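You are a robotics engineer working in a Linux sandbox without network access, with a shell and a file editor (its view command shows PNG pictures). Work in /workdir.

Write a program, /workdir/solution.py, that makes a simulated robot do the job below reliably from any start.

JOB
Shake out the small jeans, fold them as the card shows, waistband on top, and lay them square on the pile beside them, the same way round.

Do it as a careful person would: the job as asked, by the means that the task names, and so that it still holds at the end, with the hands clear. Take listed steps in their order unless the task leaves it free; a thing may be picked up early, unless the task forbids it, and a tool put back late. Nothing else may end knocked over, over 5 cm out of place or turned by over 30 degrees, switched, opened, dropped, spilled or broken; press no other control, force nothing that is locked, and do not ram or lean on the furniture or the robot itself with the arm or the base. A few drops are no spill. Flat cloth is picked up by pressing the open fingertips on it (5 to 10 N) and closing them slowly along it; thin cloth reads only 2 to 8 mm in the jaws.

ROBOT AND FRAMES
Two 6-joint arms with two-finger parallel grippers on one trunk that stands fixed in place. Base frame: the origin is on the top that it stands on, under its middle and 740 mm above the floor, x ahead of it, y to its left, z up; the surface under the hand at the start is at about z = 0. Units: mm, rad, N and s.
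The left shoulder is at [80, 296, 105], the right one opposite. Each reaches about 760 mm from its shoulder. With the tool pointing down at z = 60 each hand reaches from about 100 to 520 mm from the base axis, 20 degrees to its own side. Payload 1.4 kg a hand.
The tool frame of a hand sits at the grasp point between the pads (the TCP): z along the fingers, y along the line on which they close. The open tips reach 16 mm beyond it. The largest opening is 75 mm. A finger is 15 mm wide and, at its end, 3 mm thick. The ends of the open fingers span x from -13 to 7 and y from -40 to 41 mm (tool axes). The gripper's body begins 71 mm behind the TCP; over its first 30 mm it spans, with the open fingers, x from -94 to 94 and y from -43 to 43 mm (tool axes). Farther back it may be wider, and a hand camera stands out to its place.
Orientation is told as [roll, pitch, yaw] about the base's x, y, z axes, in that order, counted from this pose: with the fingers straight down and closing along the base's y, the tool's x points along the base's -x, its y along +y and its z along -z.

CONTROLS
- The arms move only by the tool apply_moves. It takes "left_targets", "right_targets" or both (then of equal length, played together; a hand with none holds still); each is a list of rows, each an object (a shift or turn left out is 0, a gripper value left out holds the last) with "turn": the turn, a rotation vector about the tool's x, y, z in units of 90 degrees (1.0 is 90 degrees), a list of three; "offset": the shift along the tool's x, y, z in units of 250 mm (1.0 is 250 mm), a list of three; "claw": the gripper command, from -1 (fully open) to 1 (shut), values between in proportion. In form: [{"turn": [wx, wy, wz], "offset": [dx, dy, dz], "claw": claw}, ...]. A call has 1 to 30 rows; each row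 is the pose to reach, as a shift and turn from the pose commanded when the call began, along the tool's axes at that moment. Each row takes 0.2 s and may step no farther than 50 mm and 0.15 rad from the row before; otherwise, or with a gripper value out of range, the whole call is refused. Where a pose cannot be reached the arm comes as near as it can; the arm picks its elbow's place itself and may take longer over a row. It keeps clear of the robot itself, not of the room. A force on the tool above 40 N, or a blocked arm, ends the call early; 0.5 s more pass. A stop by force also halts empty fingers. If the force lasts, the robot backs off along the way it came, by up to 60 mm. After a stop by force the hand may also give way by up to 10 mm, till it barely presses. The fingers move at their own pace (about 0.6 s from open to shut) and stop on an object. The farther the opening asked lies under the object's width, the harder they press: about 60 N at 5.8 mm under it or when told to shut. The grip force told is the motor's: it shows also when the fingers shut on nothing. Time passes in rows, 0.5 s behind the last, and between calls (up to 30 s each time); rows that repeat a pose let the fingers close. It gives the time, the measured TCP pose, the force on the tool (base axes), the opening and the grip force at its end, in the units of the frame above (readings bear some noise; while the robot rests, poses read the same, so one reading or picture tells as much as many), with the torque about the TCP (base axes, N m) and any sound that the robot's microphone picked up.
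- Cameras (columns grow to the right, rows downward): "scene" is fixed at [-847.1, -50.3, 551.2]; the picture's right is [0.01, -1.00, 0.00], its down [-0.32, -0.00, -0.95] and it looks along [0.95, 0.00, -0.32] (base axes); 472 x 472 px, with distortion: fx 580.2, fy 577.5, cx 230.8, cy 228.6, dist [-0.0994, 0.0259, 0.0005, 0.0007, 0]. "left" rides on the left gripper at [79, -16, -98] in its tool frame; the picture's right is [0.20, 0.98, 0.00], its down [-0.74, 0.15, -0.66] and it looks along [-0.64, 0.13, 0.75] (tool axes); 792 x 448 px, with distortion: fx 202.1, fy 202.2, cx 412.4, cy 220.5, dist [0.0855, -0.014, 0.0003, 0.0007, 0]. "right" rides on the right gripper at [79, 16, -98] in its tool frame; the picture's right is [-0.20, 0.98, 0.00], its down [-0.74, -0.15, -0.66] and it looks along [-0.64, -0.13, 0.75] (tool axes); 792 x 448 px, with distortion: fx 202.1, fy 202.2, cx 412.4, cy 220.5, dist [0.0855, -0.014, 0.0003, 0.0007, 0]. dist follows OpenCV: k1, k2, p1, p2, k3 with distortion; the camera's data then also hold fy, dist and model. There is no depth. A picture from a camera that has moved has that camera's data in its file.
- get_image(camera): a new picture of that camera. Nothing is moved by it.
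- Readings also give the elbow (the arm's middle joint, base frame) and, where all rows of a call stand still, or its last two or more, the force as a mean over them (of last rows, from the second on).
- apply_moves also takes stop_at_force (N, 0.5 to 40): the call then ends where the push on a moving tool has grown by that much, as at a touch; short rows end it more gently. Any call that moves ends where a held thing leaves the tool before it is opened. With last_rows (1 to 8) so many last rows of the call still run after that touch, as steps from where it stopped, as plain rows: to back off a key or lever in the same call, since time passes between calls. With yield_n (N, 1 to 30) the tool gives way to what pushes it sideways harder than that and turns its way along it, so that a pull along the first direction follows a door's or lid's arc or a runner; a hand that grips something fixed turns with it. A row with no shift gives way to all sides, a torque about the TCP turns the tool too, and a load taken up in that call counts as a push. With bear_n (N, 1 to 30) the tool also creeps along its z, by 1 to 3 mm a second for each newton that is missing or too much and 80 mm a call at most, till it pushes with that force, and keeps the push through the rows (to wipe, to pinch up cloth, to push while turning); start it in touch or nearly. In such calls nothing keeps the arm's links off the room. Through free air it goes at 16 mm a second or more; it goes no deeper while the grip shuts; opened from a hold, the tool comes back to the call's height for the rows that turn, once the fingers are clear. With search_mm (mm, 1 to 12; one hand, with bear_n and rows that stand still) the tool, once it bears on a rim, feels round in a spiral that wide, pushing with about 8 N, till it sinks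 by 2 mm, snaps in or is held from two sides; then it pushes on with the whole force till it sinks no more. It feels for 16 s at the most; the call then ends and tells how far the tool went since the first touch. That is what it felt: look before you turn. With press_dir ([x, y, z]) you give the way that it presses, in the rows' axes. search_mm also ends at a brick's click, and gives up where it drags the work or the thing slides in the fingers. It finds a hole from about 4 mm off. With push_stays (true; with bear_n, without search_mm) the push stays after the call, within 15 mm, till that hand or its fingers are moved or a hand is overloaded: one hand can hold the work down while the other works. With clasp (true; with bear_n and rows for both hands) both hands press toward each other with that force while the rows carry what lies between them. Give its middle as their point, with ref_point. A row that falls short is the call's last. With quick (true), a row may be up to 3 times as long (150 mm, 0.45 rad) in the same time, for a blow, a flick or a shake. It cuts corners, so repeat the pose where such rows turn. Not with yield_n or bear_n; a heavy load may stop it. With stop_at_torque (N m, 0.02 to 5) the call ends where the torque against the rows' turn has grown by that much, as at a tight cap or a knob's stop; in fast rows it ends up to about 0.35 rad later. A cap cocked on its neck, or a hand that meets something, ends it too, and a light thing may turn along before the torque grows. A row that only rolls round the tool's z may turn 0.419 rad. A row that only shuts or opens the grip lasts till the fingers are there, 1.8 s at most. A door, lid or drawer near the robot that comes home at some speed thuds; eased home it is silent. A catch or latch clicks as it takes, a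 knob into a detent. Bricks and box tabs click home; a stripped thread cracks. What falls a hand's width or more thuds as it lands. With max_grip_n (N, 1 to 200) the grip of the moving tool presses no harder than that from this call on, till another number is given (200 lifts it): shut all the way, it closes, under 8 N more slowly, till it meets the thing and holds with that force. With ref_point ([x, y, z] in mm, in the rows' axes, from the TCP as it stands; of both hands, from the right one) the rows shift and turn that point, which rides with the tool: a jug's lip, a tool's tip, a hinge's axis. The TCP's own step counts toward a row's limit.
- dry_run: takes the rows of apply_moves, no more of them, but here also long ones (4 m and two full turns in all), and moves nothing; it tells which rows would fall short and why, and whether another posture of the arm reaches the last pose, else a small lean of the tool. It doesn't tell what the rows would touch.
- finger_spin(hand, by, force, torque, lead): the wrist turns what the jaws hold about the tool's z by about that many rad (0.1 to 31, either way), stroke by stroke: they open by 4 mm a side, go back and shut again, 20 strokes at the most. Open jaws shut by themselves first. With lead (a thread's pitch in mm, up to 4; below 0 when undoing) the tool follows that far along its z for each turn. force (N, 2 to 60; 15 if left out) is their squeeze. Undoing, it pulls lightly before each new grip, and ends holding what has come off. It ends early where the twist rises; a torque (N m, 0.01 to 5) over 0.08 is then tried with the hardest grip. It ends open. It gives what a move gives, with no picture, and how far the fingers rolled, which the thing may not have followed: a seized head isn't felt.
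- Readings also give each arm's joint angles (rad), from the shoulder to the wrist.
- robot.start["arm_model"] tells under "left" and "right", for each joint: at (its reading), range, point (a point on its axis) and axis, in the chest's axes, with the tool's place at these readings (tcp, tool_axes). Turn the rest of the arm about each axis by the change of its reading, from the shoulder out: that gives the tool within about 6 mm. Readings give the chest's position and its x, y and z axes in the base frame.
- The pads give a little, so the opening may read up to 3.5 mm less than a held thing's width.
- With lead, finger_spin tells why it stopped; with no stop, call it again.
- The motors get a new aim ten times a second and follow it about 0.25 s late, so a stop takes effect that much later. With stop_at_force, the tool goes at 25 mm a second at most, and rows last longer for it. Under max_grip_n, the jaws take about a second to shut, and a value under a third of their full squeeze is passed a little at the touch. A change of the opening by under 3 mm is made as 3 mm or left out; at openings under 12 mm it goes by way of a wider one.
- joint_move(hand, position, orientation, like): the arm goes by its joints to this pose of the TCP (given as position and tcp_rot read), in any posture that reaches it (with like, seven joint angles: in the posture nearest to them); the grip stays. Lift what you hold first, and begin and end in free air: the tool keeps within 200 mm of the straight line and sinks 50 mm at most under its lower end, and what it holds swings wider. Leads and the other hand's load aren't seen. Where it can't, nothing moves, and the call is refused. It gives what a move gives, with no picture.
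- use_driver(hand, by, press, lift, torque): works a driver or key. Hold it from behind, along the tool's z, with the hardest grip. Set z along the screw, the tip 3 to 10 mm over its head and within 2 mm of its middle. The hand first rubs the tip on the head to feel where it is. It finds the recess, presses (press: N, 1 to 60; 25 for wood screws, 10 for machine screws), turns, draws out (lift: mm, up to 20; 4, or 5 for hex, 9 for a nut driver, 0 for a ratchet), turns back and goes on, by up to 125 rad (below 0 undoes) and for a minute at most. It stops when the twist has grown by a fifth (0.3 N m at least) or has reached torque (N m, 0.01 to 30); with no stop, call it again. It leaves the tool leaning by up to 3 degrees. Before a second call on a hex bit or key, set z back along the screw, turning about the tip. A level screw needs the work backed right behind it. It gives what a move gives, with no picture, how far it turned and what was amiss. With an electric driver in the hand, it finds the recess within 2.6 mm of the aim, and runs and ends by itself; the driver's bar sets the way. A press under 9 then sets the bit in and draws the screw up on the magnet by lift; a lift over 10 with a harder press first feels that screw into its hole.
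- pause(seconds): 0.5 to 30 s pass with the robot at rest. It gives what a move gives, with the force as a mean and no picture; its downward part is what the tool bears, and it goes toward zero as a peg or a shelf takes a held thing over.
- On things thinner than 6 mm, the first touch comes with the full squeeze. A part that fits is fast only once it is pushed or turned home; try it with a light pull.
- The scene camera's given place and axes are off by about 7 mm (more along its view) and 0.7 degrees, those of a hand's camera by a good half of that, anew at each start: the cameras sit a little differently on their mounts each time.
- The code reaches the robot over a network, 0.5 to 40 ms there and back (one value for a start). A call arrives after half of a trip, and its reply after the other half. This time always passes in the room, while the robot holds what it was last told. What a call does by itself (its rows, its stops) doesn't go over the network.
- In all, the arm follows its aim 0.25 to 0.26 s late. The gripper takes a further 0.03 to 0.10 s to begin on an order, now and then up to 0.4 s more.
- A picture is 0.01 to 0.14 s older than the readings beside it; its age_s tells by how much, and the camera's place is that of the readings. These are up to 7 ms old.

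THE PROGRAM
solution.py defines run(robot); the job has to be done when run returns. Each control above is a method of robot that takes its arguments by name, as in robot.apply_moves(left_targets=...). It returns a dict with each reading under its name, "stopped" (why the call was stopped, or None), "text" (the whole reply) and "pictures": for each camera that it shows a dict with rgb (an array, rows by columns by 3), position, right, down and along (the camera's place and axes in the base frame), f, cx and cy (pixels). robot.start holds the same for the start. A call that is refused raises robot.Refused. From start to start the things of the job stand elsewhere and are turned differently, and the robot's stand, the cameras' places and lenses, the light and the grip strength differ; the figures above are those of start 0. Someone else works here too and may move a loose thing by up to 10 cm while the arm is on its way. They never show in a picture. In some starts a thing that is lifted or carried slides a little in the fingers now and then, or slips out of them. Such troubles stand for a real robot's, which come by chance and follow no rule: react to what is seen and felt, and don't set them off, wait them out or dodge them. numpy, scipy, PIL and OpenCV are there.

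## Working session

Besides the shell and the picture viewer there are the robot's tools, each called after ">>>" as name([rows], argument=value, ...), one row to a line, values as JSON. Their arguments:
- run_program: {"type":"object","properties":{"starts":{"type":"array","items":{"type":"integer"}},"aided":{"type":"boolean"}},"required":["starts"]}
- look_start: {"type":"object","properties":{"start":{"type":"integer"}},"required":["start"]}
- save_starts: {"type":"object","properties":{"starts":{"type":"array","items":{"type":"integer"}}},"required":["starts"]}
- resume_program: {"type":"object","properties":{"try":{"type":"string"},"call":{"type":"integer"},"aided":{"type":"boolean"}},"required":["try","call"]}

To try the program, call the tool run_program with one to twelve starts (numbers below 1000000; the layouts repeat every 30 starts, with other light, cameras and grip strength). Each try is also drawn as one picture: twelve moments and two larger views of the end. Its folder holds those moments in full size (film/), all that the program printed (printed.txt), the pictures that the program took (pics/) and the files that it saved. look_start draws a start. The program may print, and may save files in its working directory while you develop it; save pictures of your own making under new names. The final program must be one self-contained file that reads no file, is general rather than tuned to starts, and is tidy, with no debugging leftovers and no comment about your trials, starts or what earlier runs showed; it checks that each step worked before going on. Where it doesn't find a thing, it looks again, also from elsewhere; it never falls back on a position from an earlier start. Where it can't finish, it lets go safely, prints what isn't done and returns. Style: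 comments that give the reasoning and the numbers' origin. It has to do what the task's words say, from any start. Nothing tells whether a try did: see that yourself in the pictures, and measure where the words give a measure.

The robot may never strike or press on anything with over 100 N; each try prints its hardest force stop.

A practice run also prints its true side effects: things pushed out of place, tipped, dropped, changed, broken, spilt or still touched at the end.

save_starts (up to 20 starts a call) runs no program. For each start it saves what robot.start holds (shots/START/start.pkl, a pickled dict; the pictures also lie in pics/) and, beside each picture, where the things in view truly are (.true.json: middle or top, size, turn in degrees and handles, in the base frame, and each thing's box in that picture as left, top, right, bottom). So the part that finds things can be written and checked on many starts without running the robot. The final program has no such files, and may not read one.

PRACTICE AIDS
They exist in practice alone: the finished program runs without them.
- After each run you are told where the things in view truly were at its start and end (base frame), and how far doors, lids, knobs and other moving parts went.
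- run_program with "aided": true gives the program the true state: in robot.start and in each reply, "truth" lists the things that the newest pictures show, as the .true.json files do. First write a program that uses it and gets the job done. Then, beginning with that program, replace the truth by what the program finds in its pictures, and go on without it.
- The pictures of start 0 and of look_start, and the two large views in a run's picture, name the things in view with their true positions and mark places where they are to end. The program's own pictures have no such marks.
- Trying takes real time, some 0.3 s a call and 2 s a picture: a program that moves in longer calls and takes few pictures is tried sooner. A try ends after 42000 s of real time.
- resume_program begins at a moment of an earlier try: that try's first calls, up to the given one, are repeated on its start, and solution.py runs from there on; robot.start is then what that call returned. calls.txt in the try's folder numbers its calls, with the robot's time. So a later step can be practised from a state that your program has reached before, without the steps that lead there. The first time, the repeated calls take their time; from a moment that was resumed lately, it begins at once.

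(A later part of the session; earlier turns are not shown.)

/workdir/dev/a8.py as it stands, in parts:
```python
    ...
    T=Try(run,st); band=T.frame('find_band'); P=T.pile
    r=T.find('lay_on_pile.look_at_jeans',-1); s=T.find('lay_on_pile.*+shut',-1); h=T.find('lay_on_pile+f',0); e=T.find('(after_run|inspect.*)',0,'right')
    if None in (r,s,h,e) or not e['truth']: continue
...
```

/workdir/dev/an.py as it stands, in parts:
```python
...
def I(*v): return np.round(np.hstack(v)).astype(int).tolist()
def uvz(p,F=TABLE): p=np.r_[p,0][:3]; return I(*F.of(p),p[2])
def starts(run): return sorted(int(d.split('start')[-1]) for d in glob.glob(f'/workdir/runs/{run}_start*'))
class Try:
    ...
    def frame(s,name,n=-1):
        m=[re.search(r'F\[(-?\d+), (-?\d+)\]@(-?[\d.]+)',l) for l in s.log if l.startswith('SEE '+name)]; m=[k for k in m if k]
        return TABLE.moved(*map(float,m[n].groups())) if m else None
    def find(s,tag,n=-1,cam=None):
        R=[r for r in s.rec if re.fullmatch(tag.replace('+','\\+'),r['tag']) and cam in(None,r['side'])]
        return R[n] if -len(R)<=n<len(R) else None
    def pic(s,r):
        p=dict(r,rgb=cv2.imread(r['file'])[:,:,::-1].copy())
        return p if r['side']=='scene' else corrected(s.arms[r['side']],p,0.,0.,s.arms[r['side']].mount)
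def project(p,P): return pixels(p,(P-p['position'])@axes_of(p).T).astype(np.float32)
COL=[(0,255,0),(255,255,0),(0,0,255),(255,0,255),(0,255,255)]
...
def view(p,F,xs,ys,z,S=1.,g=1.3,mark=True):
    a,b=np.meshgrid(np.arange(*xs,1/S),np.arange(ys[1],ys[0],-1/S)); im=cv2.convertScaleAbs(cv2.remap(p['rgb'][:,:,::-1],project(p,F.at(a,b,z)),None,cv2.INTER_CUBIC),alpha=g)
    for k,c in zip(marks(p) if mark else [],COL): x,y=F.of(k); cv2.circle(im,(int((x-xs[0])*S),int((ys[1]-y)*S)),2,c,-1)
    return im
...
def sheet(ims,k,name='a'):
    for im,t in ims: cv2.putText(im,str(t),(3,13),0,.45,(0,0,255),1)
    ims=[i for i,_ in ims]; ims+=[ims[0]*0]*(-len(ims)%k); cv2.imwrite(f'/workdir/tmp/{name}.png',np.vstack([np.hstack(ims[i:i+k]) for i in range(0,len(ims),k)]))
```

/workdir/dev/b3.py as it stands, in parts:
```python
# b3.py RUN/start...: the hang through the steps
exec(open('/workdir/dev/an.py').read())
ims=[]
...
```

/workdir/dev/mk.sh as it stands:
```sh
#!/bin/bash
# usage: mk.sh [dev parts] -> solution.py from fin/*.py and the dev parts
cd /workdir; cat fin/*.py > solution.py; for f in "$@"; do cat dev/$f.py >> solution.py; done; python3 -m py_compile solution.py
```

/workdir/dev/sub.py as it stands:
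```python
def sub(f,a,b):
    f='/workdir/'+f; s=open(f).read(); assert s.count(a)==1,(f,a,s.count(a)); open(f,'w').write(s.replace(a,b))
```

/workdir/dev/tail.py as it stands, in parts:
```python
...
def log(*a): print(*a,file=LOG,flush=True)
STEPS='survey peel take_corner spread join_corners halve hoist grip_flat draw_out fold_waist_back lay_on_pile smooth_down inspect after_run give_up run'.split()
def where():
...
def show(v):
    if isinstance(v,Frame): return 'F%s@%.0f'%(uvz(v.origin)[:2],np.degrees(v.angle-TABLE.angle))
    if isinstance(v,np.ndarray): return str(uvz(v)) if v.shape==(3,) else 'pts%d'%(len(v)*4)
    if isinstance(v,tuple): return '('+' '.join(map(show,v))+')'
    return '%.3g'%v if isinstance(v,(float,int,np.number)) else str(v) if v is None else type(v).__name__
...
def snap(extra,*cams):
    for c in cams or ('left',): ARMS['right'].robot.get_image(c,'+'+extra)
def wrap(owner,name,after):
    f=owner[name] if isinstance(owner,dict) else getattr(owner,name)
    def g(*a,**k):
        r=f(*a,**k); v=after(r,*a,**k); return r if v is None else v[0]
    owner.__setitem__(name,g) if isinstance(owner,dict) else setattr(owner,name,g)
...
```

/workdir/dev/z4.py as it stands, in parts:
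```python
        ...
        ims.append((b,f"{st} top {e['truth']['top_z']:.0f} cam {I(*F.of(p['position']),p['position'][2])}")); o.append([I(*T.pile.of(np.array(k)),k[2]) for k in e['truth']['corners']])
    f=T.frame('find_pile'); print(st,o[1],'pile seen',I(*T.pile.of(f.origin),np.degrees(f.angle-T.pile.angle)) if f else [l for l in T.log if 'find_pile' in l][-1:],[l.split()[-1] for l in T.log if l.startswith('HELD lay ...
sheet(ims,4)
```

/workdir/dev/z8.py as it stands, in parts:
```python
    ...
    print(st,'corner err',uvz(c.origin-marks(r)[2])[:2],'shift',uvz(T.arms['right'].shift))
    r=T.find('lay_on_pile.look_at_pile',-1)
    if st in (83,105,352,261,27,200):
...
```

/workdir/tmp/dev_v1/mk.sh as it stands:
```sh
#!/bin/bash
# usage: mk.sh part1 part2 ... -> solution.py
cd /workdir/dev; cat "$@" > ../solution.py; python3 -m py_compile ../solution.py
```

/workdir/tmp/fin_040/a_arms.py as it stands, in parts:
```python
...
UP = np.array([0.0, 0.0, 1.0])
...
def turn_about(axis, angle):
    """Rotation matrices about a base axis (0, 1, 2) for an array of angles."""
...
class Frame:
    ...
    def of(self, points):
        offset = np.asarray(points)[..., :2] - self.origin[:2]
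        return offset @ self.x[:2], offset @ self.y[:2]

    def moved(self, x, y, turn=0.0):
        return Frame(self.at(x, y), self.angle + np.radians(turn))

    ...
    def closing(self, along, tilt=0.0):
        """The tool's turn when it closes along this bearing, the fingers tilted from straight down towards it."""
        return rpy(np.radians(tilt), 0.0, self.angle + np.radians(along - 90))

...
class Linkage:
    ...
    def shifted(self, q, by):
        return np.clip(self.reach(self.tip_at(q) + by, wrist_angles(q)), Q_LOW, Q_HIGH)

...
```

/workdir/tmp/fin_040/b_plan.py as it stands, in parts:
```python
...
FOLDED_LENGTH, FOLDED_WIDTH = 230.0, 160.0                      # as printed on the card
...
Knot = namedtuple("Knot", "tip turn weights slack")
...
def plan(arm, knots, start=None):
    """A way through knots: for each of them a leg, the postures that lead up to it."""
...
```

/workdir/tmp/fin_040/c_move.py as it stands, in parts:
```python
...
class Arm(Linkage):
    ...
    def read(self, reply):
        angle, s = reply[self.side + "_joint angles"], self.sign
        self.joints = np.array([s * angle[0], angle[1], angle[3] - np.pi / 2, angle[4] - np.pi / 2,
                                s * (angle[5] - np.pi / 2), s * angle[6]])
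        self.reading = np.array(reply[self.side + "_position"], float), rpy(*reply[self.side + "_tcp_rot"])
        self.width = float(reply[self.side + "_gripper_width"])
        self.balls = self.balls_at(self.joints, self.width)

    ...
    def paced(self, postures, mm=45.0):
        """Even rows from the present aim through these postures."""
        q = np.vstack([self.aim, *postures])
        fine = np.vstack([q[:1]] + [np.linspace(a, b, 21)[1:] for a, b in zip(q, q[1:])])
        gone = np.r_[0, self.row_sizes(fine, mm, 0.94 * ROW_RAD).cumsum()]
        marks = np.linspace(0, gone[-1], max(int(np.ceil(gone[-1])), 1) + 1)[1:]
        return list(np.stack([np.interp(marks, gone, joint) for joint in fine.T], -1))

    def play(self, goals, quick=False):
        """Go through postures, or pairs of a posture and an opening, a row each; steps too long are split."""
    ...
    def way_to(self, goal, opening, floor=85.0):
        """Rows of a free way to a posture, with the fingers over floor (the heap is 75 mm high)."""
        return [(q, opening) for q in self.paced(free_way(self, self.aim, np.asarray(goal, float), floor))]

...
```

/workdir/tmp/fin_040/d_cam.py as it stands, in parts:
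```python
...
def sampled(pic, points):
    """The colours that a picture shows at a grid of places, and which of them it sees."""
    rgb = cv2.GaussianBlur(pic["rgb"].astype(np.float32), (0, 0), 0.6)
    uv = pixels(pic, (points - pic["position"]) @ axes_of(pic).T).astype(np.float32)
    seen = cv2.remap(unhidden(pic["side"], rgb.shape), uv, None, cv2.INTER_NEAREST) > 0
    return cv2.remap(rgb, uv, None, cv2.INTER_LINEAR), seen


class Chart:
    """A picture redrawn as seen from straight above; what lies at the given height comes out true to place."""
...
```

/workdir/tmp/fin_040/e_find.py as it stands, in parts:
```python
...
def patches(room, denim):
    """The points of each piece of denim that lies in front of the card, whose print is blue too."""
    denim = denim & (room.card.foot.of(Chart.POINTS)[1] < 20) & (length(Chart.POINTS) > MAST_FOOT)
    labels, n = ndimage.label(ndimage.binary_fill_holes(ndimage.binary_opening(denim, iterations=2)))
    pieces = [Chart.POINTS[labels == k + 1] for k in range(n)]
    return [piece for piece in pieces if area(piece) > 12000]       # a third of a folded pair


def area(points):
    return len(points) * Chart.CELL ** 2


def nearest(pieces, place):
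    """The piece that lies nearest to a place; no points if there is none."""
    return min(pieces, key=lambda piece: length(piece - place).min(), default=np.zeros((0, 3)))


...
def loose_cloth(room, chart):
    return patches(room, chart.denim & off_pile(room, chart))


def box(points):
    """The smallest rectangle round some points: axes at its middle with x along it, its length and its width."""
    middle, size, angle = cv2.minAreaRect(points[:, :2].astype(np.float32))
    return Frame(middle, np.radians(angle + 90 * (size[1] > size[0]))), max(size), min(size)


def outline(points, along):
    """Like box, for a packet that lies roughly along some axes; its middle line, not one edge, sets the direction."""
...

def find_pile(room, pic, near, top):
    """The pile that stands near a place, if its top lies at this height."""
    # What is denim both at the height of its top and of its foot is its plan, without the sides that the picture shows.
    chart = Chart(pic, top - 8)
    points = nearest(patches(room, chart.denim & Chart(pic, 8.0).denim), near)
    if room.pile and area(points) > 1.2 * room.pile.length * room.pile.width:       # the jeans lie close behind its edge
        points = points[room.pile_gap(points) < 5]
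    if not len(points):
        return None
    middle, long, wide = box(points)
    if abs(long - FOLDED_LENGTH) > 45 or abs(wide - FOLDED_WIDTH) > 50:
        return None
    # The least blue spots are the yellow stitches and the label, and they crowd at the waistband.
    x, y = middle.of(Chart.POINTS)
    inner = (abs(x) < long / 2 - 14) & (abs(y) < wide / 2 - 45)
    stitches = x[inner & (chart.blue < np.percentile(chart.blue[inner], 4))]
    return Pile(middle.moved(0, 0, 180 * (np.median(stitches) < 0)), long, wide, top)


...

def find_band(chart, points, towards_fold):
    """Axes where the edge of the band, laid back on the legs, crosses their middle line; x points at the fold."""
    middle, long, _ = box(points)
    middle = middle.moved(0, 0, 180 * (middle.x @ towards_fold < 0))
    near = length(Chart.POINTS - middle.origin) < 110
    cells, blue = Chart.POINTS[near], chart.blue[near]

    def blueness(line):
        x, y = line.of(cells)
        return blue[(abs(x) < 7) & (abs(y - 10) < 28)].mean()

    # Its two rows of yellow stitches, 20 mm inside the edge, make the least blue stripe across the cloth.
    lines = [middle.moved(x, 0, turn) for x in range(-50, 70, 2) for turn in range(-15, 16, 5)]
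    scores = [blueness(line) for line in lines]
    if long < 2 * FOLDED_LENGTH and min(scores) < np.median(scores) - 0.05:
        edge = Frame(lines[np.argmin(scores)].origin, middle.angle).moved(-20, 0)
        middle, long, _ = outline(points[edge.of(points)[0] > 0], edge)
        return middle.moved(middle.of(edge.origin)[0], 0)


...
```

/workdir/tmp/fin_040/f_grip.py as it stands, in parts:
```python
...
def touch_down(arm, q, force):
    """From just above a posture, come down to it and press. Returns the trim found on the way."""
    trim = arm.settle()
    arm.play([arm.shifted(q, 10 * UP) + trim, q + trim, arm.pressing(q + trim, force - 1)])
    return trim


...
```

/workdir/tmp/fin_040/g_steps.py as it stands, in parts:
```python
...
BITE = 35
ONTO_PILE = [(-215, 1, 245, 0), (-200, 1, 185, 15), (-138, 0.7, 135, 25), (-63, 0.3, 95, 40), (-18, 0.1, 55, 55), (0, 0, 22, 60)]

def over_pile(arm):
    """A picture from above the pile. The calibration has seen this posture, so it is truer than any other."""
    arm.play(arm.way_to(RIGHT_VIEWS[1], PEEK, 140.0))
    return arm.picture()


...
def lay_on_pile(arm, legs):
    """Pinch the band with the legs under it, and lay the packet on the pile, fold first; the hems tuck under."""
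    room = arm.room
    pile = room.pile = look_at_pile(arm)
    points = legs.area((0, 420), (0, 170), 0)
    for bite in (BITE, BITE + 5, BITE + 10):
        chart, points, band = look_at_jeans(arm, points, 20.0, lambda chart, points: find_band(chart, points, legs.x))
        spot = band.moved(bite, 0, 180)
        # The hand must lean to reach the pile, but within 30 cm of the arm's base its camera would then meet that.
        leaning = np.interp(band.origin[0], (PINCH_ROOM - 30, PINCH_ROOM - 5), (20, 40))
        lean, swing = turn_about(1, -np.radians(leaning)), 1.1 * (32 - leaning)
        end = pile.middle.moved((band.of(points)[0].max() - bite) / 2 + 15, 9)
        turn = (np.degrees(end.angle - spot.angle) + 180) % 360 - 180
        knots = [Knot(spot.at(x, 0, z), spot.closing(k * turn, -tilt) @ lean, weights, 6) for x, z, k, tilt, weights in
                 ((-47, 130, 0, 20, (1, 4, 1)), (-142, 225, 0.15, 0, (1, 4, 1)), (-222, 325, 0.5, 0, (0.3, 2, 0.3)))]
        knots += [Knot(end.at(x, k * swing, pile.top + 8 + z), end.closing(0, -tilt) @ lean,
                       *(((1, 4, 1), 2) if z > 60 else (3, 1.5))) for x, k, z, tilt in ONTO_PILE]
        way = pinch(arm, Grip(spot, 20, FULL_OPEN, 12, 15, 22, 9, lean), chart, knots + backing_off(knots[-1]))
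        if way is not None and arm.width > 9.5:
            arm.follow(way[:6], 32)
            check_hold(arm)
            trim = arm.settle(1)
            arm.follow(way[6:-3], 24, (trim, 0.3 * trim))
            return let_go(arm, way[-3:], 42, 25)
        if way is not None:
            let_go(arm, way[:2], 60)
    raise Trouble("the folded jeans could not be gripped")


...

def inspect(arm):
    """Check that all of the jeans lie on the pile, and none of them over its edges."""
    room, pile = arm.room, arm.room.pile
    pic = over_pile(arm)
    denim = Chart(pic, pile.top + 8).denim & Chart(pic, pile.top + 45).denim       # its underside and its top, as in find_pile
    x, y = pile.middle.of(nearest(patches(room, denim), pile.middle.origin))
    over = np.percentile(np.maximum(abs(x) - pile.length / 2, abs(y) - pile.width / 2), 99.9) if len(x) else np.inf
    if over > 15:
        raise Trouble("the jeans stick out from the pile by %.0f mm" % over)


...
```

View /workdir/tmp/b.png

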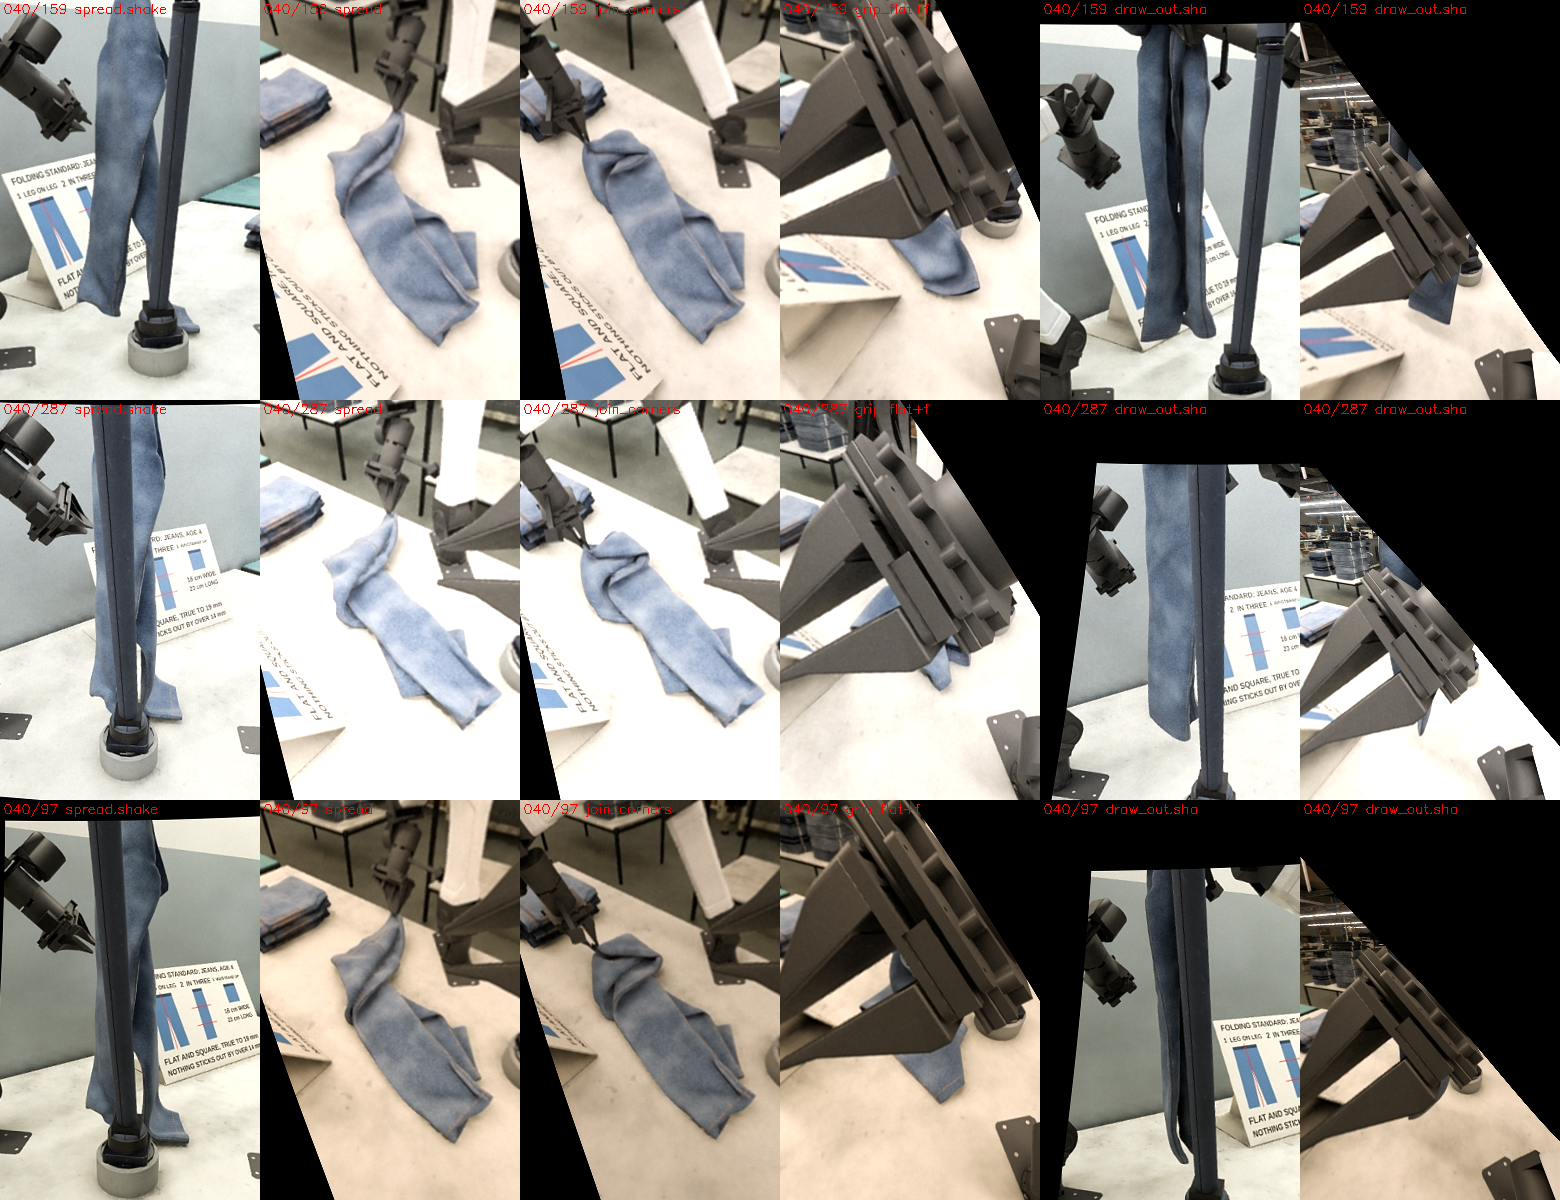

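View /workdir/tmp/a.png

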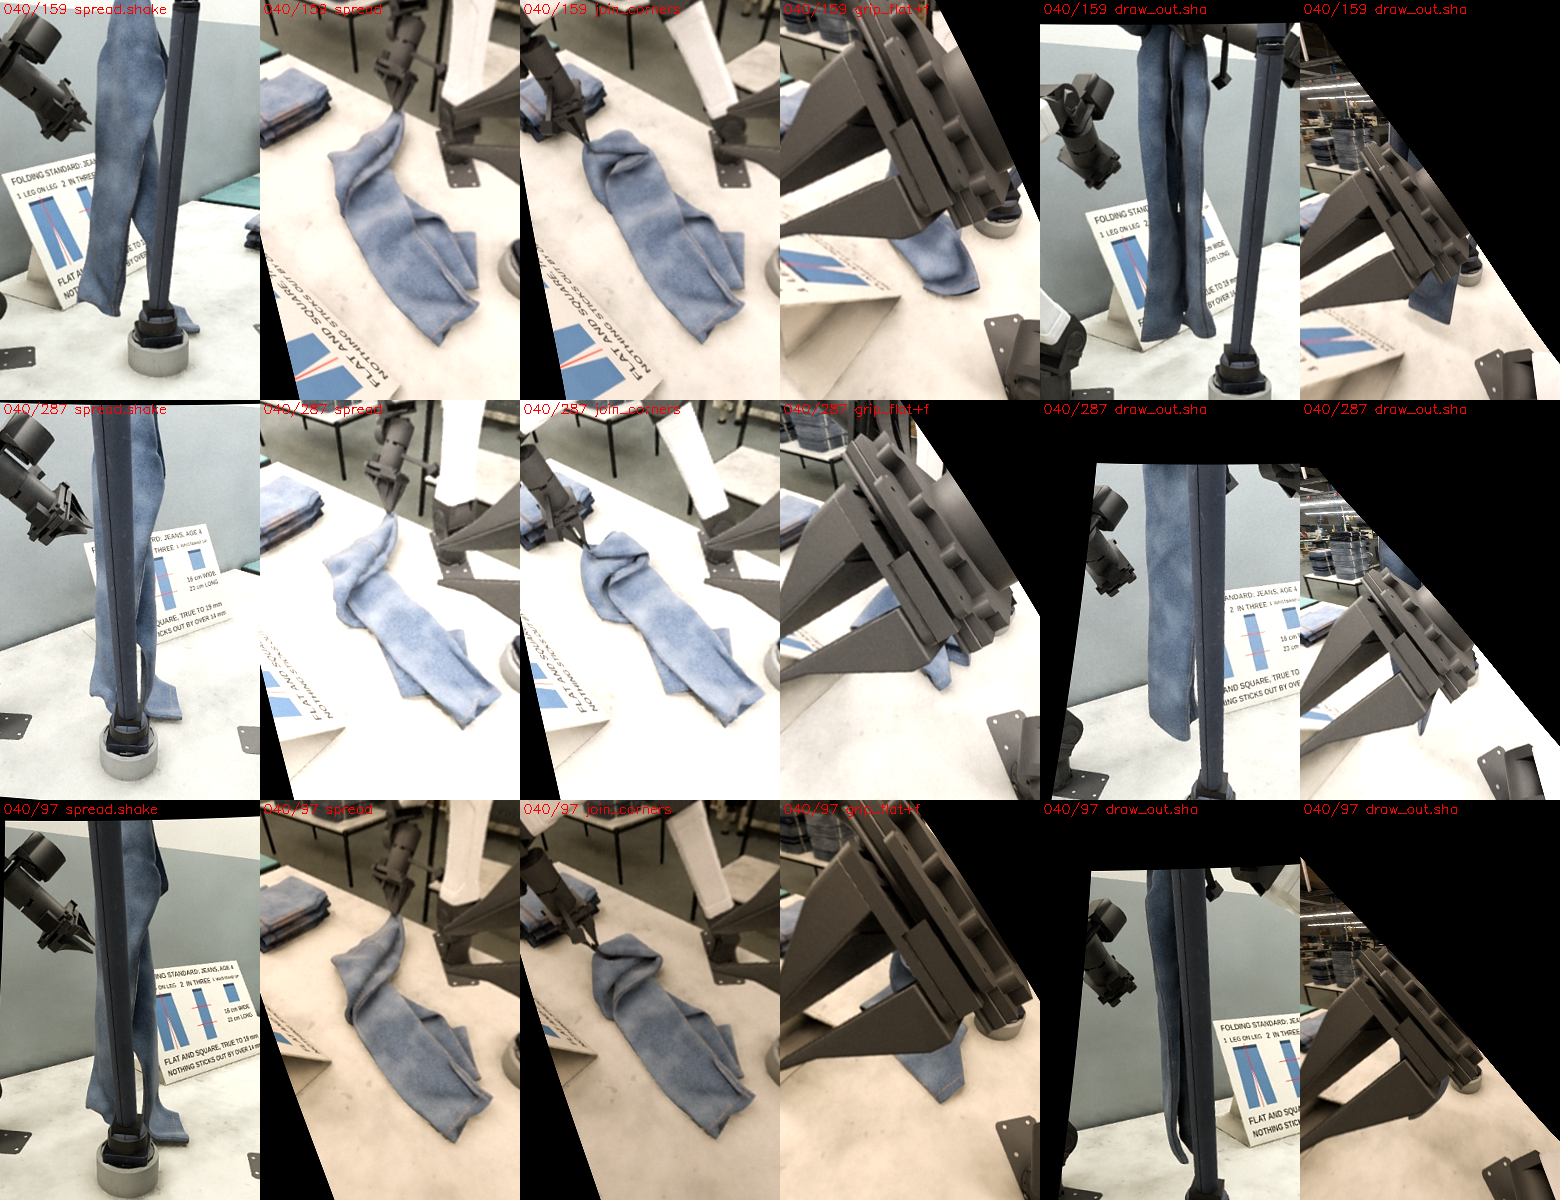

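```bash
cd /workdir && cat > dev/b4.py <<'E'
# b4.py RUNS: packet pose on the pile by texture
exec(open('/workdir/dev/an.py').read())
def fading(pic, axes, half, z):
    x, y = np.meshgrid(*(np.arange(-h, h + 1, 2.0) for h in half))
    rgb, seen = sampled(pic, axes.at(x, y, z))
    blue = np.log((rgb[..., 2] + 8) / (rgb[..., 0] + 8)) - pic["cast"]
    cloth = ndimage.binary_erosion(ndimage.binary_fill_holes(seen & (blue > 0.14)), iterations=3).astype(np.float32)
    light = np.log(rgb[..., 0] + 10)
    level = cv2.GaussianBlur(light * cloth, (0, 0), 6) / (cv2.GaussianBlur(cloth, (0, 0), 6) + 1e-6)
    return np.tanh((light - level) / 0.06) * cloth
def match(pattern,pic,pile):
    best=[]
    for turn in range(-16,17):
        axes=pile.middle.moved(0,0,turn)
        _,score,_,at=cv2.minMaxLoc(cv2.matchTemplate(fading(pic,axes,(160,130),pile.top+36),pattern,cv2.TM_CCORR_NORMED))
        best.append((score,turn,axes.moved(2*at[0]-40,2*at[1]-40)))
    return max(best)
ims=[]; rows=[]
for run in sys.argv[1:]:
  for st in starts(run):
    T=Try(run,st); band=T.frame('find_band'); P=T.pile
    r=T.find('lay_on_pile.look_at_jeans',-1); e=T.find('(after_run|inspect.*)',-1,'right')
    if None in (r,e,band) or not e['truth']: continue
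    a,b=T.pic(r),T.pic(e); a['cast']=b['cast']=Chart(T.pic(T.rec[1]),0.).cast
    pts=max(loose_cloth(T.room,Chart(a,20.)),key=len); pts=pts[band.of(pts)[0]>0]
    mid,long,wide=outline(pts,band); mid=mid.moved(0,0,180); m2,l2,w2=box(pts)
    score,turn,got=match(fading(a,mid,(120,90),22),b,T.room.pile)
    q=got.at(*mid.of(pts)); x,y=P.of(q)
    print(run,'%3d'%st,'score %.2f'%score,'size',I(long,wide),'box',I(l2,w2,(np.degrees(m2.angle-mid.angle)+90)%180-90),'pose',I(*P.of(got.origin),turn),'ext',I(x.min(),x.max(),y.min(),y.max()),'com',uvz(e['truth']['centre'],P),'top',e['truth']['top_z'],'cam',uvz(a['position'],mid))
    rows.append([*P.of(got.origin),turn])
    im=view(b,P.moved(0,0,180),(-150,150),(-125,125),105,.85); h=cv2.convexHull(np.c_[(150-x)*.85,(125+y)*.85].astype(np.int32)); cv2.polylines(im,[h],True,(0,0,255),1); ims.append((im,'%s/%d'%(run,st)))
print(np.mean(rows,0),np.std(rows,0)); sheet(ims,6)
E
python3 dev/b4.py 039 040
```

```text
039  32 score 0.52 size [230, 179] box [233, 184, 1] pose [2, 0, -6] ext [-111, 124, -90, 99] com [9, -1, 91] top 120.0 cam [154, 125, 331]
039  83 score 0.50 size [221, 172] box [224, 176, -1] pose [2, 0, 0] ext [-110, 113, -88, 88] com [1, -9, 93] top 122.0 cam [150, 82, 389]
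039 153 score 0.52 size [234, 168] box [236, 171, 0] pose [1, 4, -10] ext [-120, 129, -89, 105] com [8, 2, 91] top 119.0 cam [195, 120, 324]
039 174 score 0.54 size [227, 165] box [229, 168, 1] pose [6, 1, -8] ext [-111, 129, -85, 97] com [4, 1, 92] top 124.0 cam [135, 109, 358]
039 210 score 0.62 size [224, 161] box [225, 164, 0] pose [-4, 2, -5] ext [-119, 115, -81, 93] com [3, 1, 92] top 125.0 cam [112, 45, 423]
039 229 score 0.59 size [229, 171] box [231, 175, 0] pose [2, -6, -4] ext [-113, 121, -94, 88] com [6, -6, 91] top 118.0 cam [143, 47, 443]
039 261 score 0.53 size [223, 163] box [225, 166, 0] pose [-7, -13, 6] ext [-125, 110, -98, 74] com [-4, -9, 93] top 128.0 cam [228, 13, 411]
039 282 score 0.38 size [237, 162] box [239, 166, 0] pose [-1, -16, -10] ext [-122, 130, -111, 80] com [11, -16, 95] top 132.0 cam [233, -2, 353]
039 341 score 0.47 size [217, 164] box [219, 169, 0] pose [8, -6, 2] ext [-105, 120, -91, 76] com [8, 2, 92] top 118.0 cam [198, 41, 324]
039 352 score 0.60 size [225, 160] box [227, 163, 1] pose [2, 0, -6] ext [-113, 121, -87, 90] com [1, 4, 92] top 117.0 cam [174, 86, 385]
040  34 score 0.43 size [227, 173] box [230, 176, 1] pose [14, -5, -3] ext [-100, 132, -92, 87] com [10, -7, 92] top 124.0 cam [137, 101, 338]
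040  61 score 0.50 size [222, 166] box [224, 171, 0] pose [6, -4, -2] ext [-106, 119, -88, 83] com [6, -5, 93] top 125.0 cam [215, 36, 417]
040  85 score 0.54 size [222, 168] box [224, 171, 0] pose [9, -9, 5] ext [-107, 125, -97, 79] com [11, -6, 92] top 125.0 cam [166, 6, 440]
040  97 score 0.53 size [223, 161] box [226, 163, -1] pose [0, 4, -2] ext [-112, 115, -78, 90] com [3, 6, 92] top 119.0 cam [151, 89, 361]
040 126 score 0.47 size [219, 163] box [224, 166, -2] pose [-4, -2, 1] ext [-115, 107, -86, 80] com [-1, 0, 93] top 121.0 cam [151, 70, 398]
040 159 score 0.52 size [240, 157] box [242, 155, -3] pose [3, -14, 3] ext [-117, 125, -93, 63] com [11, -5, 94] top 124.0 cam [4, -19, 349]
040 188 score 0.55 size [229, 169] box [231, 172, 0] pose [-6, -12, 1] ext [-123, 111, -99, 73] com [4, -11, 92] top 121.0 cam [192, 52, 402]
040 223 score 0.24 size [224, 173] box [226, 177, 0] pose [18, 4, 0] ext [-96, 131, -85, 92] com [12, -4, 92] top 120.0 cam [216, 109, 332]
040 250 score 0.52 size [224, 178] box [227, 183, 0] pose [16, 6, -1] ext [-97, 130, -86, 98] com [18, -1, 92] top 123.0 cam [148, 87, 383]
040 287 score 0.45 size [231, 177] box [234, 179, -3] pose [-9, 20, -2] ext [-128, 107, -69, 114] com [3, -3, 91] top 128.0 cam [-87, 59, 285]
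040 316 score 0.53 size [238, 165] box [241, 167, -1] pose [0, 4, -2] ext [-121, 121, -81, 93] com [16, 0, 92] top 119.0 cam [-54, 41, 282]
040 358 score 0.46 size [233, 160] box [234, 163, 0] pose [-4, -4, 3] ext [-125, 117, -87, 82] com [6, 2, 92] top 120.0 cam [-212, -57, 340]
[ 2.5 -2.1 -1.8] [7.  8.  4.3]
```

View /workdir/tmp/a.png

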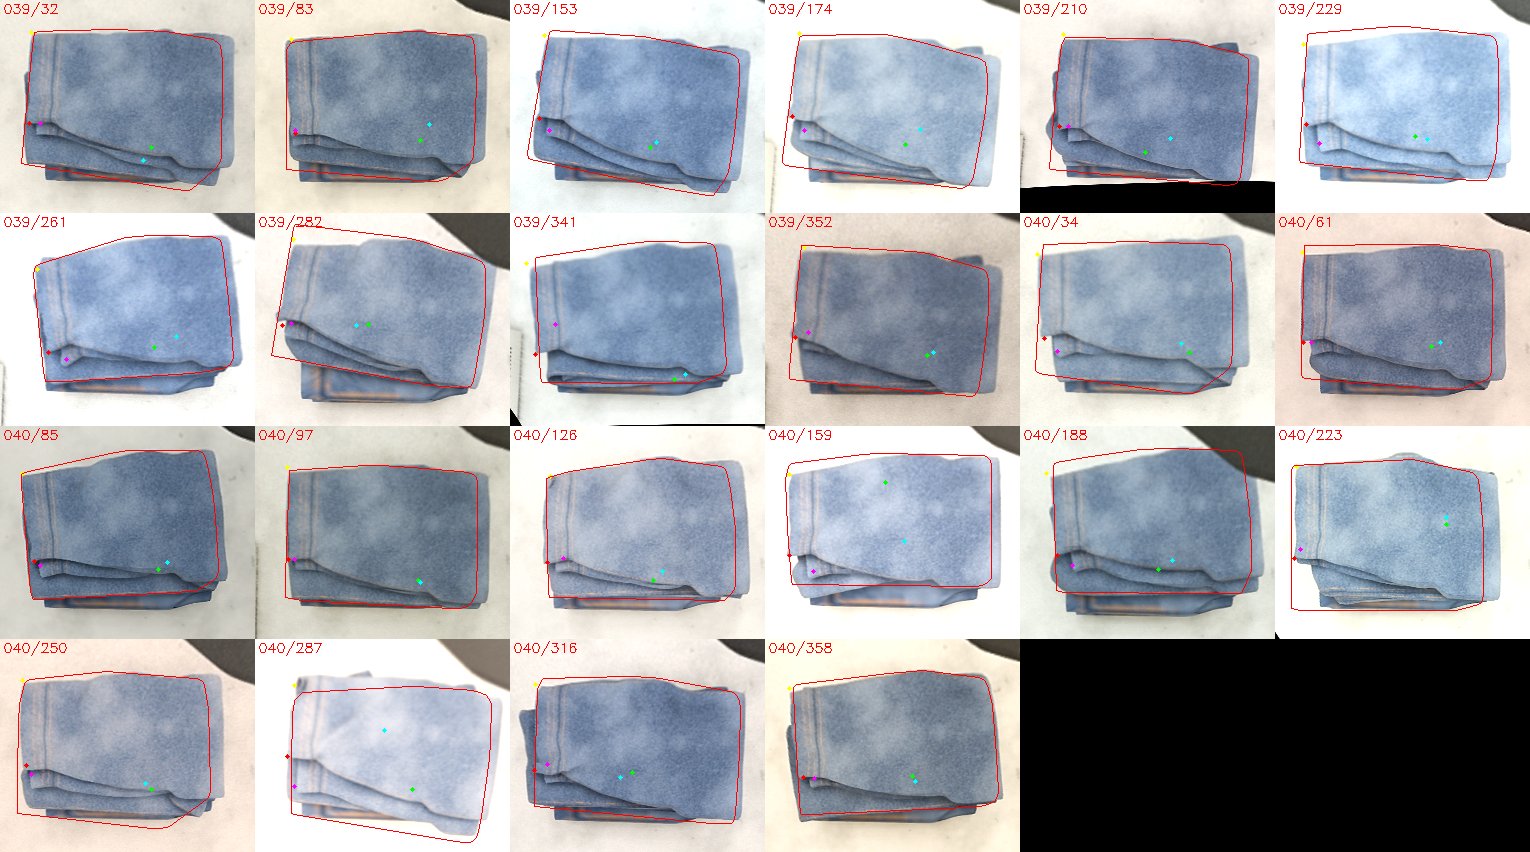

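```bash
cd /workdir && cat >> fin/e_find.py <<'E'
def find_packet(room, pic, width):
    """Axes at the middle of the packet of this width that lies on the pile, from a picture taken above it.

    Being higher, the packet hides the pile's edges at both ends and on the far side; those three edges are its own.
    """
    pile = room.pile
    points = nearest(patches(room, Chart(pic, pile.top + 36).denim), pile.middle.origin)
    x, y = pile.middle.of(points)
    across, along, near = np.arange(-55, 46, 10), np.arange(-90, 91, 10), np.sign(pile.middle.of(pic["position"])[1])
    ends = [(x[abs(y - mark) < 3].min(initial=0) + x[abs(y - mark) < 3].max(initial=0)) / 2 for mark in across]
    side = [near * ((near * y)[abs(x - mark) < 3].min(initial=0) + width / 2) for mark in along]
    (skew, ahead), (slope, aside) = np.polyfit(across, ends, 1), np.polyfit(along, side, 1)
    return pile.middle.moved(ahead, aside, np.degrees(slope - skew) / 2)


E
cat > dev/b5.py <<'E'
exec(open('/workdir/dev/an.py').read())
ims=[]
for run in sys.argv[1:]:
  for st in starts(run):
    T=Try(run,st); P=T.pile; e=T.find('(after_run|inspect.*)',-1,'right')
    if e is None or not e['truth']: continue
    b=T.pic(e); b['cast']=Chart(T.pic(T.rec[1]),0.).cast; got=find_packet(T.room,b,160)
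    print(run,'%3d'%st,'pose',I(*P.of(got.origin),np.degrees(got.angle-P.angle)),'com',uvz(e['truth']['centre'],P),'pile seen',I(*P.of(T.frame('find_pile').origin),np.degrees(T.frame('find_pile').angle-P.angle)))
    x,y=P.of(got.area((-118,118),(-80,80),0)); im=view(b,P.moved(0,0,180),(-150,150),(-125,125),105,.85); h=cv2.convexHull(np.c_[(150-x)*.85,(125+y)*.85].astype(np.int32)); cv2.polylines(im,[h],True,(0,0,255),1); ims.append((im,'%s/%d'%(run,st)))
b=T.pic(T.find('lay_on_pile.look_at_pile',0)); im=view(b,P.moved(0,0,180),(-150,150),(-125,125),69,.85); cv2.rectangle(im,I(32*.85,45*.85),I(268*.85,205*.85),(0,0,255),1); ims.append((im,'pile'))
sheet(ims,6)
E
python3 dev/b5.py 039 040
```

```text
039  32 pose [-2, -6, 0] com [9, -1, 91] pile seen [-3, -2, 0]
039  83 pose [-5, -3, 2] com [1, -9, 93] pile seen [1, -3, 0]
039 153 pose [-4, 3, -3] com [8, 2, 91] pile seen [-4, -1, 0]
039 174 pose [-2, 4, -2] com [4, 1, 92] pile seen [-2, -1, 0]
039 210 pose [-7, 3, -3] com [3, 1, 92] pile seen [-2, 0, 0]
039 229 pose [-4, -2, 2] com [6, -6, 91] pile seen [-4, 0, 0]
039 261 pose [-13, -8, 7] com [-4, -9, 93] pile seen [-5, -2, 0]
039 282 pose [-5, -6, -1] com [11, -16, 95] pile seen [-6, -2, 0]
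039 341 pose [2, 0, 6] com [8, 2, 92] pile seen [-2, -1, 0]
039 352 pose [-5, 6, -1] com [1, 4, 92] pile seen [0, -2, 0]
040  34 pose [3, -7, 6] com [10, -7, 92] pile seen [-3, -2, 0]
040  61 pose [-1, -1, 3] com [6, -5, 93] pile seen [-2, -2, 0]
040  85 pose [4, -7, 6] com [11, -6, 92] pile seen [-1, -1, 0]
040  97 pose [-6, 7, 1] com [3, 6, 92] pile seen [-3, 0, 0]
040 126 pose [-9, 7, 7] com [-1, 0, 93] pile seen [-1, 0, 0]
040 159 pose [-3, -4, 4] com [11, -5, 94] pile seen [-2, -2, 0]
040 188 pose [-8, 2, 4] com [4, -11, 92] pile seen [-6, -1, 0]
040 223 pose [5, -1, 1] com [12, -4, 92] pile seen [-2, -1, 0]
040 250 pose [7, 1, 2] com [18, -1, 92] pile seen [-2, 0, 0]
040 287 pose [-12, 4, -3] com [3, -3, 91] pile seen [-7, 0, 0]
040 316 pose [4, 8, -2] com [16, 0, 92] pile seen [-3, 1, 0]
040 358 pose [-1, 2, 4] com [6, 2, 92] pile seen [-2, -2, 0]
```

View /workdir/tmp/a.png

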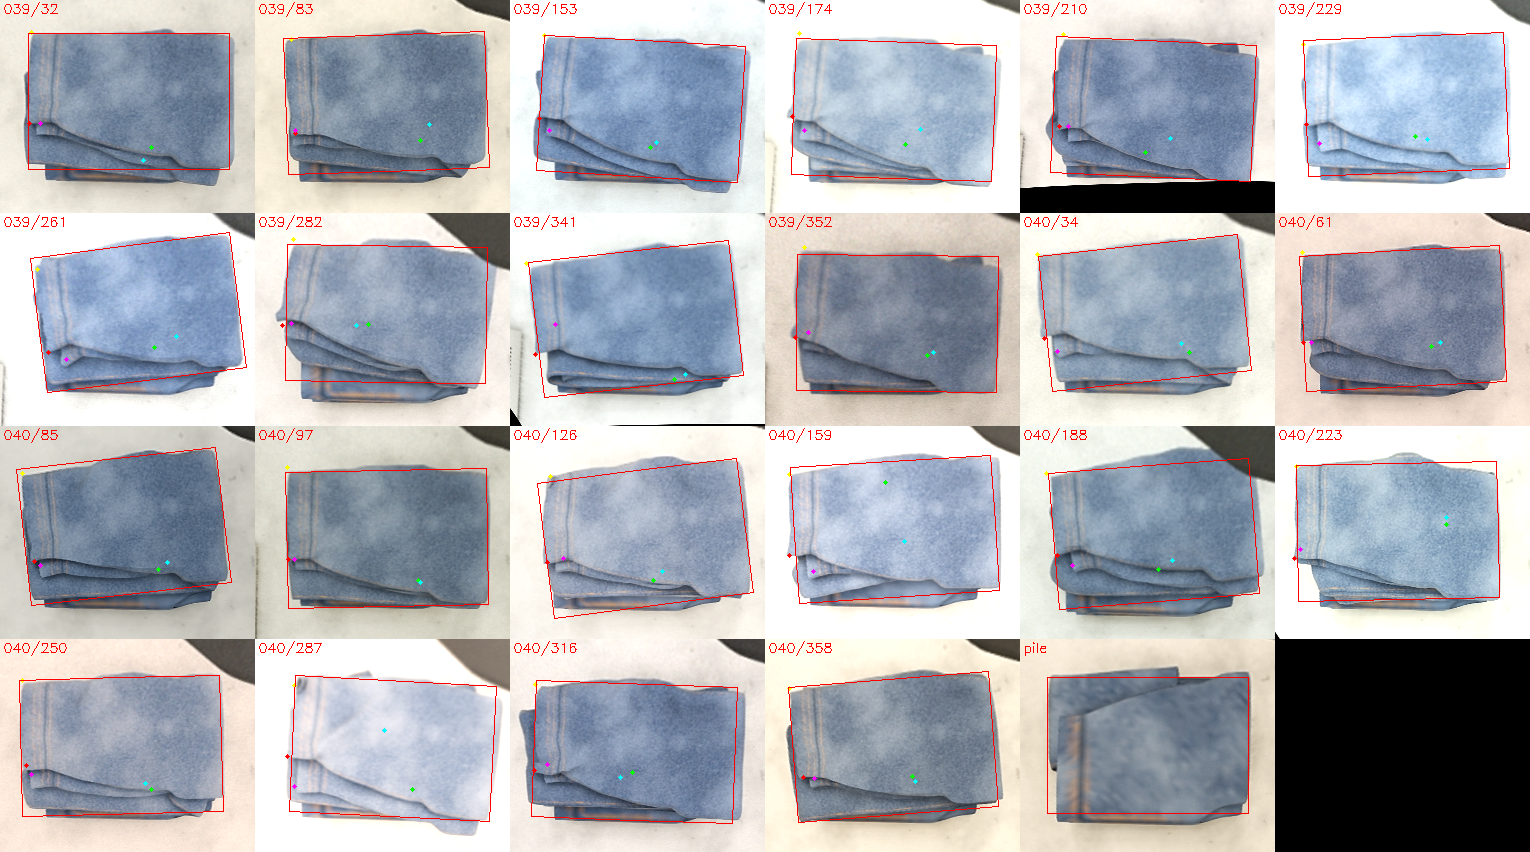

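```bash
cd /workdir && cat > tmp/ed.py <<'E'
exec(open('/workdir/dev/sub.py').read())
g='fin/g_steps.py'; e='fin/e_find.py'
sub(e,'def find_packet(room, pic, width):\n    """Axes at the middle of the packet of this width that','def find_packet(room, pic):\n    """Axes at the middle of the packet that')
sub(e,"+ width / 2) for","+ FOLDED_WIDTH / 2 - 3) for")
sub(e,"    return pile.middle.moved(ahead, aside, np.degrees(slope - skew) / 2)","    return pile.middle.moved(ahead, aside, np.degrees(slope - skew) / 2 - 2)      # the far side flares 4 degrees to the crotch")
s=open('/workdir/'+g).read(); a=s.index("ONTO_PILE = "); b=s.index("\n",a)
s=s[:a]+"""ONTO_PILE = [(-208, 1, 245, 25), (-205, 1, 188, 35), (-175, 0.85, 155, 40), (-115, 0.55, 122, 45), (-58, 0.3, 90, 50),
             (-18, 0.1, 55, 58), (0, 0, 22, 60)]"""+s[b:]; open('/workdir/'+g,'w').write(s)
sub(g,"/ 2 + 15, 9)","/ 2 + 16, 10)")
sub(g,"1.1 * (32 - leaning)","1.1 * (34 - leaning)")
sub(g,"def inspect(arm):",'''def slide(arm, packet, goal):
    """Press the open fingers on the middle of the packet and slide it to other axes."""
    top = arm.room.pile.top
    way = plan(arm, [Knot(axes.at(10, 0, top + z), axes.closing(0) @ turn_about(1, np.radians(-35)), (1, 30, 1), 1)
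                     for axes, z in ((packet, 85), (packet, 32), (goal, 32), (goal, 85))])
    over, start, end = (leg[-1] for leg in way[:3])
    arm.play(arm.way_to(over, 70, top + 70) + [arm.shifted(start, 25 * UP)])
    touch_down(arm, start, SLIDE_FORCE)
    wanted = arm.joints + end - start
    for _ in range(3):      # the soft joints first give way by as much as the packet should move
        arm.play(arm.paced([arm.aim + 0.9 * (wanted - arm.joints)], 6))
    arm.play([arm.joints] * 2 + arm.paced([arm.shifted(arm.joints, 55 * UP)], 20))


SLIDE_FORCE = 4


def inspect(arm):''')
E
python3 tmp/ed.py; sed -i 's/find_packet(T.room,b,160)/find_packet(T.room,b)/' dev/b5.py; sed -i "s/smooth_down inspect/smooth_down slide inspect/" dev/tail.py; cat > dev/x14.py <<'E'


wrap(Arm,'squeeze',lambda r,a,w:(log('SQ',a.side,w,a.width),snap('sq','left','right') if a.side=='right' else None)[3:] or None)
wrap(G,'wanted_shift',lambda r,*a:log('SEE wanted_shift',show(r)))
SLIDE_FORCE=[2,4,6][N%3]
def after_run():
    log('END',REC[-1]['truth']); a=ARMS['right']
    if REC[-1]['tag']!='inspect': return
    P=a.room.pile.middle
    def rel(f): return I(*P.of(f.origin),np.degrees(f.angle-P.angle))
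    def look():
        f=find_packet(a.room,over_pile(a)); log('PACKET',rel(f),[(uvz(k['centre'],P),k.get('turn')) for k in REC[-1]['pile']]); return f
    for d in (None,(0,15,0),(0,-15,0),(0,0,7*(-1)**N),(12*(-1)**(N//2),0,0)):
        f=look(); g=f.moved(*d) if d else P; log('GOAL',rel(g)); slide(a,f,g); snap('up')
    look()
_inspect=inspect
def inspect(a):
    try: _inspect(a)
    except Trouble as t: print(t)
E
python3 - <<'E'
exec(open('/workdir/dev/an.py').read())
print(Try('040',61).rec[-2]['pile'])
E
dev/mk.sh tail x14; C=160 dev/dry.sh 8 34 | grep -v "grip_flat\|^SQ\|join\|plan draw\|plan fold" | tail -32
```

```text
[{'name': 'folded small jeans', 'centre': [494.0, -481.0, 64.0], 'size': [186.0, 241.0, 26.0], 'yaw': -45.0, 'tilt': 0, 'foot_top_z': [52.0, 77.0]}, {'name': 'folded small jeans', 'centre': [484.0, -484.0, 39.0], 'size': [186.0, 241.0, 26.0], 'yaw': -44.0, 'tilt': 0, 'foot_top_z': [24.0, 53.0]}, {'name': 'folded small jeans', 'centre': [495.0, -481.0, 13.0], 'size': [186.0, 241.0, 26.0], 'yaw': -46.0, 'tilt': 0, 'foot_top_z': [-1.0, 27.0]}]
PACKET [0, 77, -2] [([-1, 1, 64], None), ([-10, 6, 39], None), ([0, 0, 13], None)]
GOAL [12, 77, -2]
  plan slide gap [73] tip [0, 0, 0, 0] turn ['2/0/2', '4/1/4', '3/0/3', '3/0/3']
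PACKET [0, 77, -2] [([-1, 1, 64], None), ([-10, 6, 39], None), ([0, 0, 13], None)]
  move after_run r 11 t 229.2 cpu 0.0 wall 22 tip [732, 29, 346] err [0, 0, 0] F [-1, 0, 0] w 14.0 
cpu 21.3
== 34
  plan peel.pinch gap [23] tip [0, 0, 0, 0, 0, 0, 0, 1, 1] turn ['3/3/4', '0/0/0', '0/0/0', '0/0/0', '1/0/1', '19/32/37', '13/23/26', '4/18/18', '5/24/25']
  plan take_corner.pinch gap [20] tip [0, 0, 0, 0, 0, 0, 0, 0] turn ['2/3/4', '0/0/0', '0/0/0', '0/1/1', '0/0/0', '5/3/5', '6/7/7', '13/6/14']
  plan spread gap [32] tip [0, 0, 0, 0, 0, 0, 0] turn ['2/1/3', '3/7/7', '7/4/9', '13/11/17', '4/3/5', '1/1/1', '1/4/5']
  plan hoist gap [56] tip [0, 0, 0, 0, 0] turn ['3/2/3', '10/10/13', '9/14/14', '3/7/7', '2/1/2']
  plan lay_on_pile.pinch gap [24] tip [0, 0, 0, 0, 0, 0, 0, 0, 0, 0, 0, 0, 0, 0, 0, 0, 0, 0] turn ['4/1/4', '0/0/0', '0/0/0', '1/0/1', '0/1/1', '3/3/3', '2/6/6'
  plan smooth_down gap [37] tip [0, 0, 0, 0, 0, 0, 0, 0, 0, 0, 0, 0, 0, 0, 0, 0, 0, 0] turn ['5/2/5', '1/1/1', '5/3/6', '3/2/3', '3/2/3', '4/2/4', '5/2/5', '12/
END {'name': 'small jeans', 'centre': [185.0, -111.0, 19.0], 'corners': [[53.0, 14.0, 20.0], [148.0, -400.0, 10.0], [250.0, -381.0, 9.0], [259.0, -7.0, 30.0]], 
PACKET [0, 77, -2] [([-1, 1, 64], None), ([-10, 6, 39], None), ([0, 0, 13], None)]
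GOAL [0, 0, 0]
  plan slide gap [58] tip [0, 0, 0, 0] turn ['0/0/0', '7/1/7', '1/0/1', '4/0/4']
PACKET [0, 77, -2] [([-1, 1, 64], None), ([-10, 6, 39], None), ([0, 0, 13], None)]
GOAL [1, 92, -2]
  plan slide gap [73] tip [0, 0, 0, 0] turn ['4/0/4', '2/0/2', '4/0/4', '3/0/3']
PACKET [0, 77, -2] [([-1, 1, 64], None), ([-10, 6, 39], None), ([0, 0, 13], None)]
GOAL [-1, 62, -2]
  plan slide gap [72] tip [0, 0, 0, 0] turn ['3/0/3', '4/0/4', '2/0/2', '4/0/4']
PACKET [0, 77, -2] [([-1, 1, 64], None), ([-10, 6, 39], None), ([0, 0, 13], None)]
GOAL [0, 77, -9]
  plan slide gap [73] tip [0, 0, 0, 0] turn ['2/0/2', '4/1/4', '3/0/3', '3/1/3']
PACKET [0, 77, -2] [([-1, 1, 64], None), ([-10, 6, 39], None), ([0, 0, 13], None)]
GOAL [12, 77, -2]
  plan slide gap [73] tip [0, 0, 0, 0] turn ['3/0/3', '3/1/3', '3/0/3', '3/0/3']
PACKET [0, 77, -2] [([-1, 1, 64], None), ([-10, 6, 39], None), ([0, 0, 13], None)]
  move after_run r 11 t 227.6 cpu 0.0 wall 21 tip [732, 29, 346] err [0, 0, 0] F [0, 0, -1] w 14.0 
cpu 20.1
```

```bash
cd /workdir && sed -i "s/k.get('turn')/k['yaw']/" dev/x14.py && dev/mk.sh tail x14
```

```text
(no output)
```

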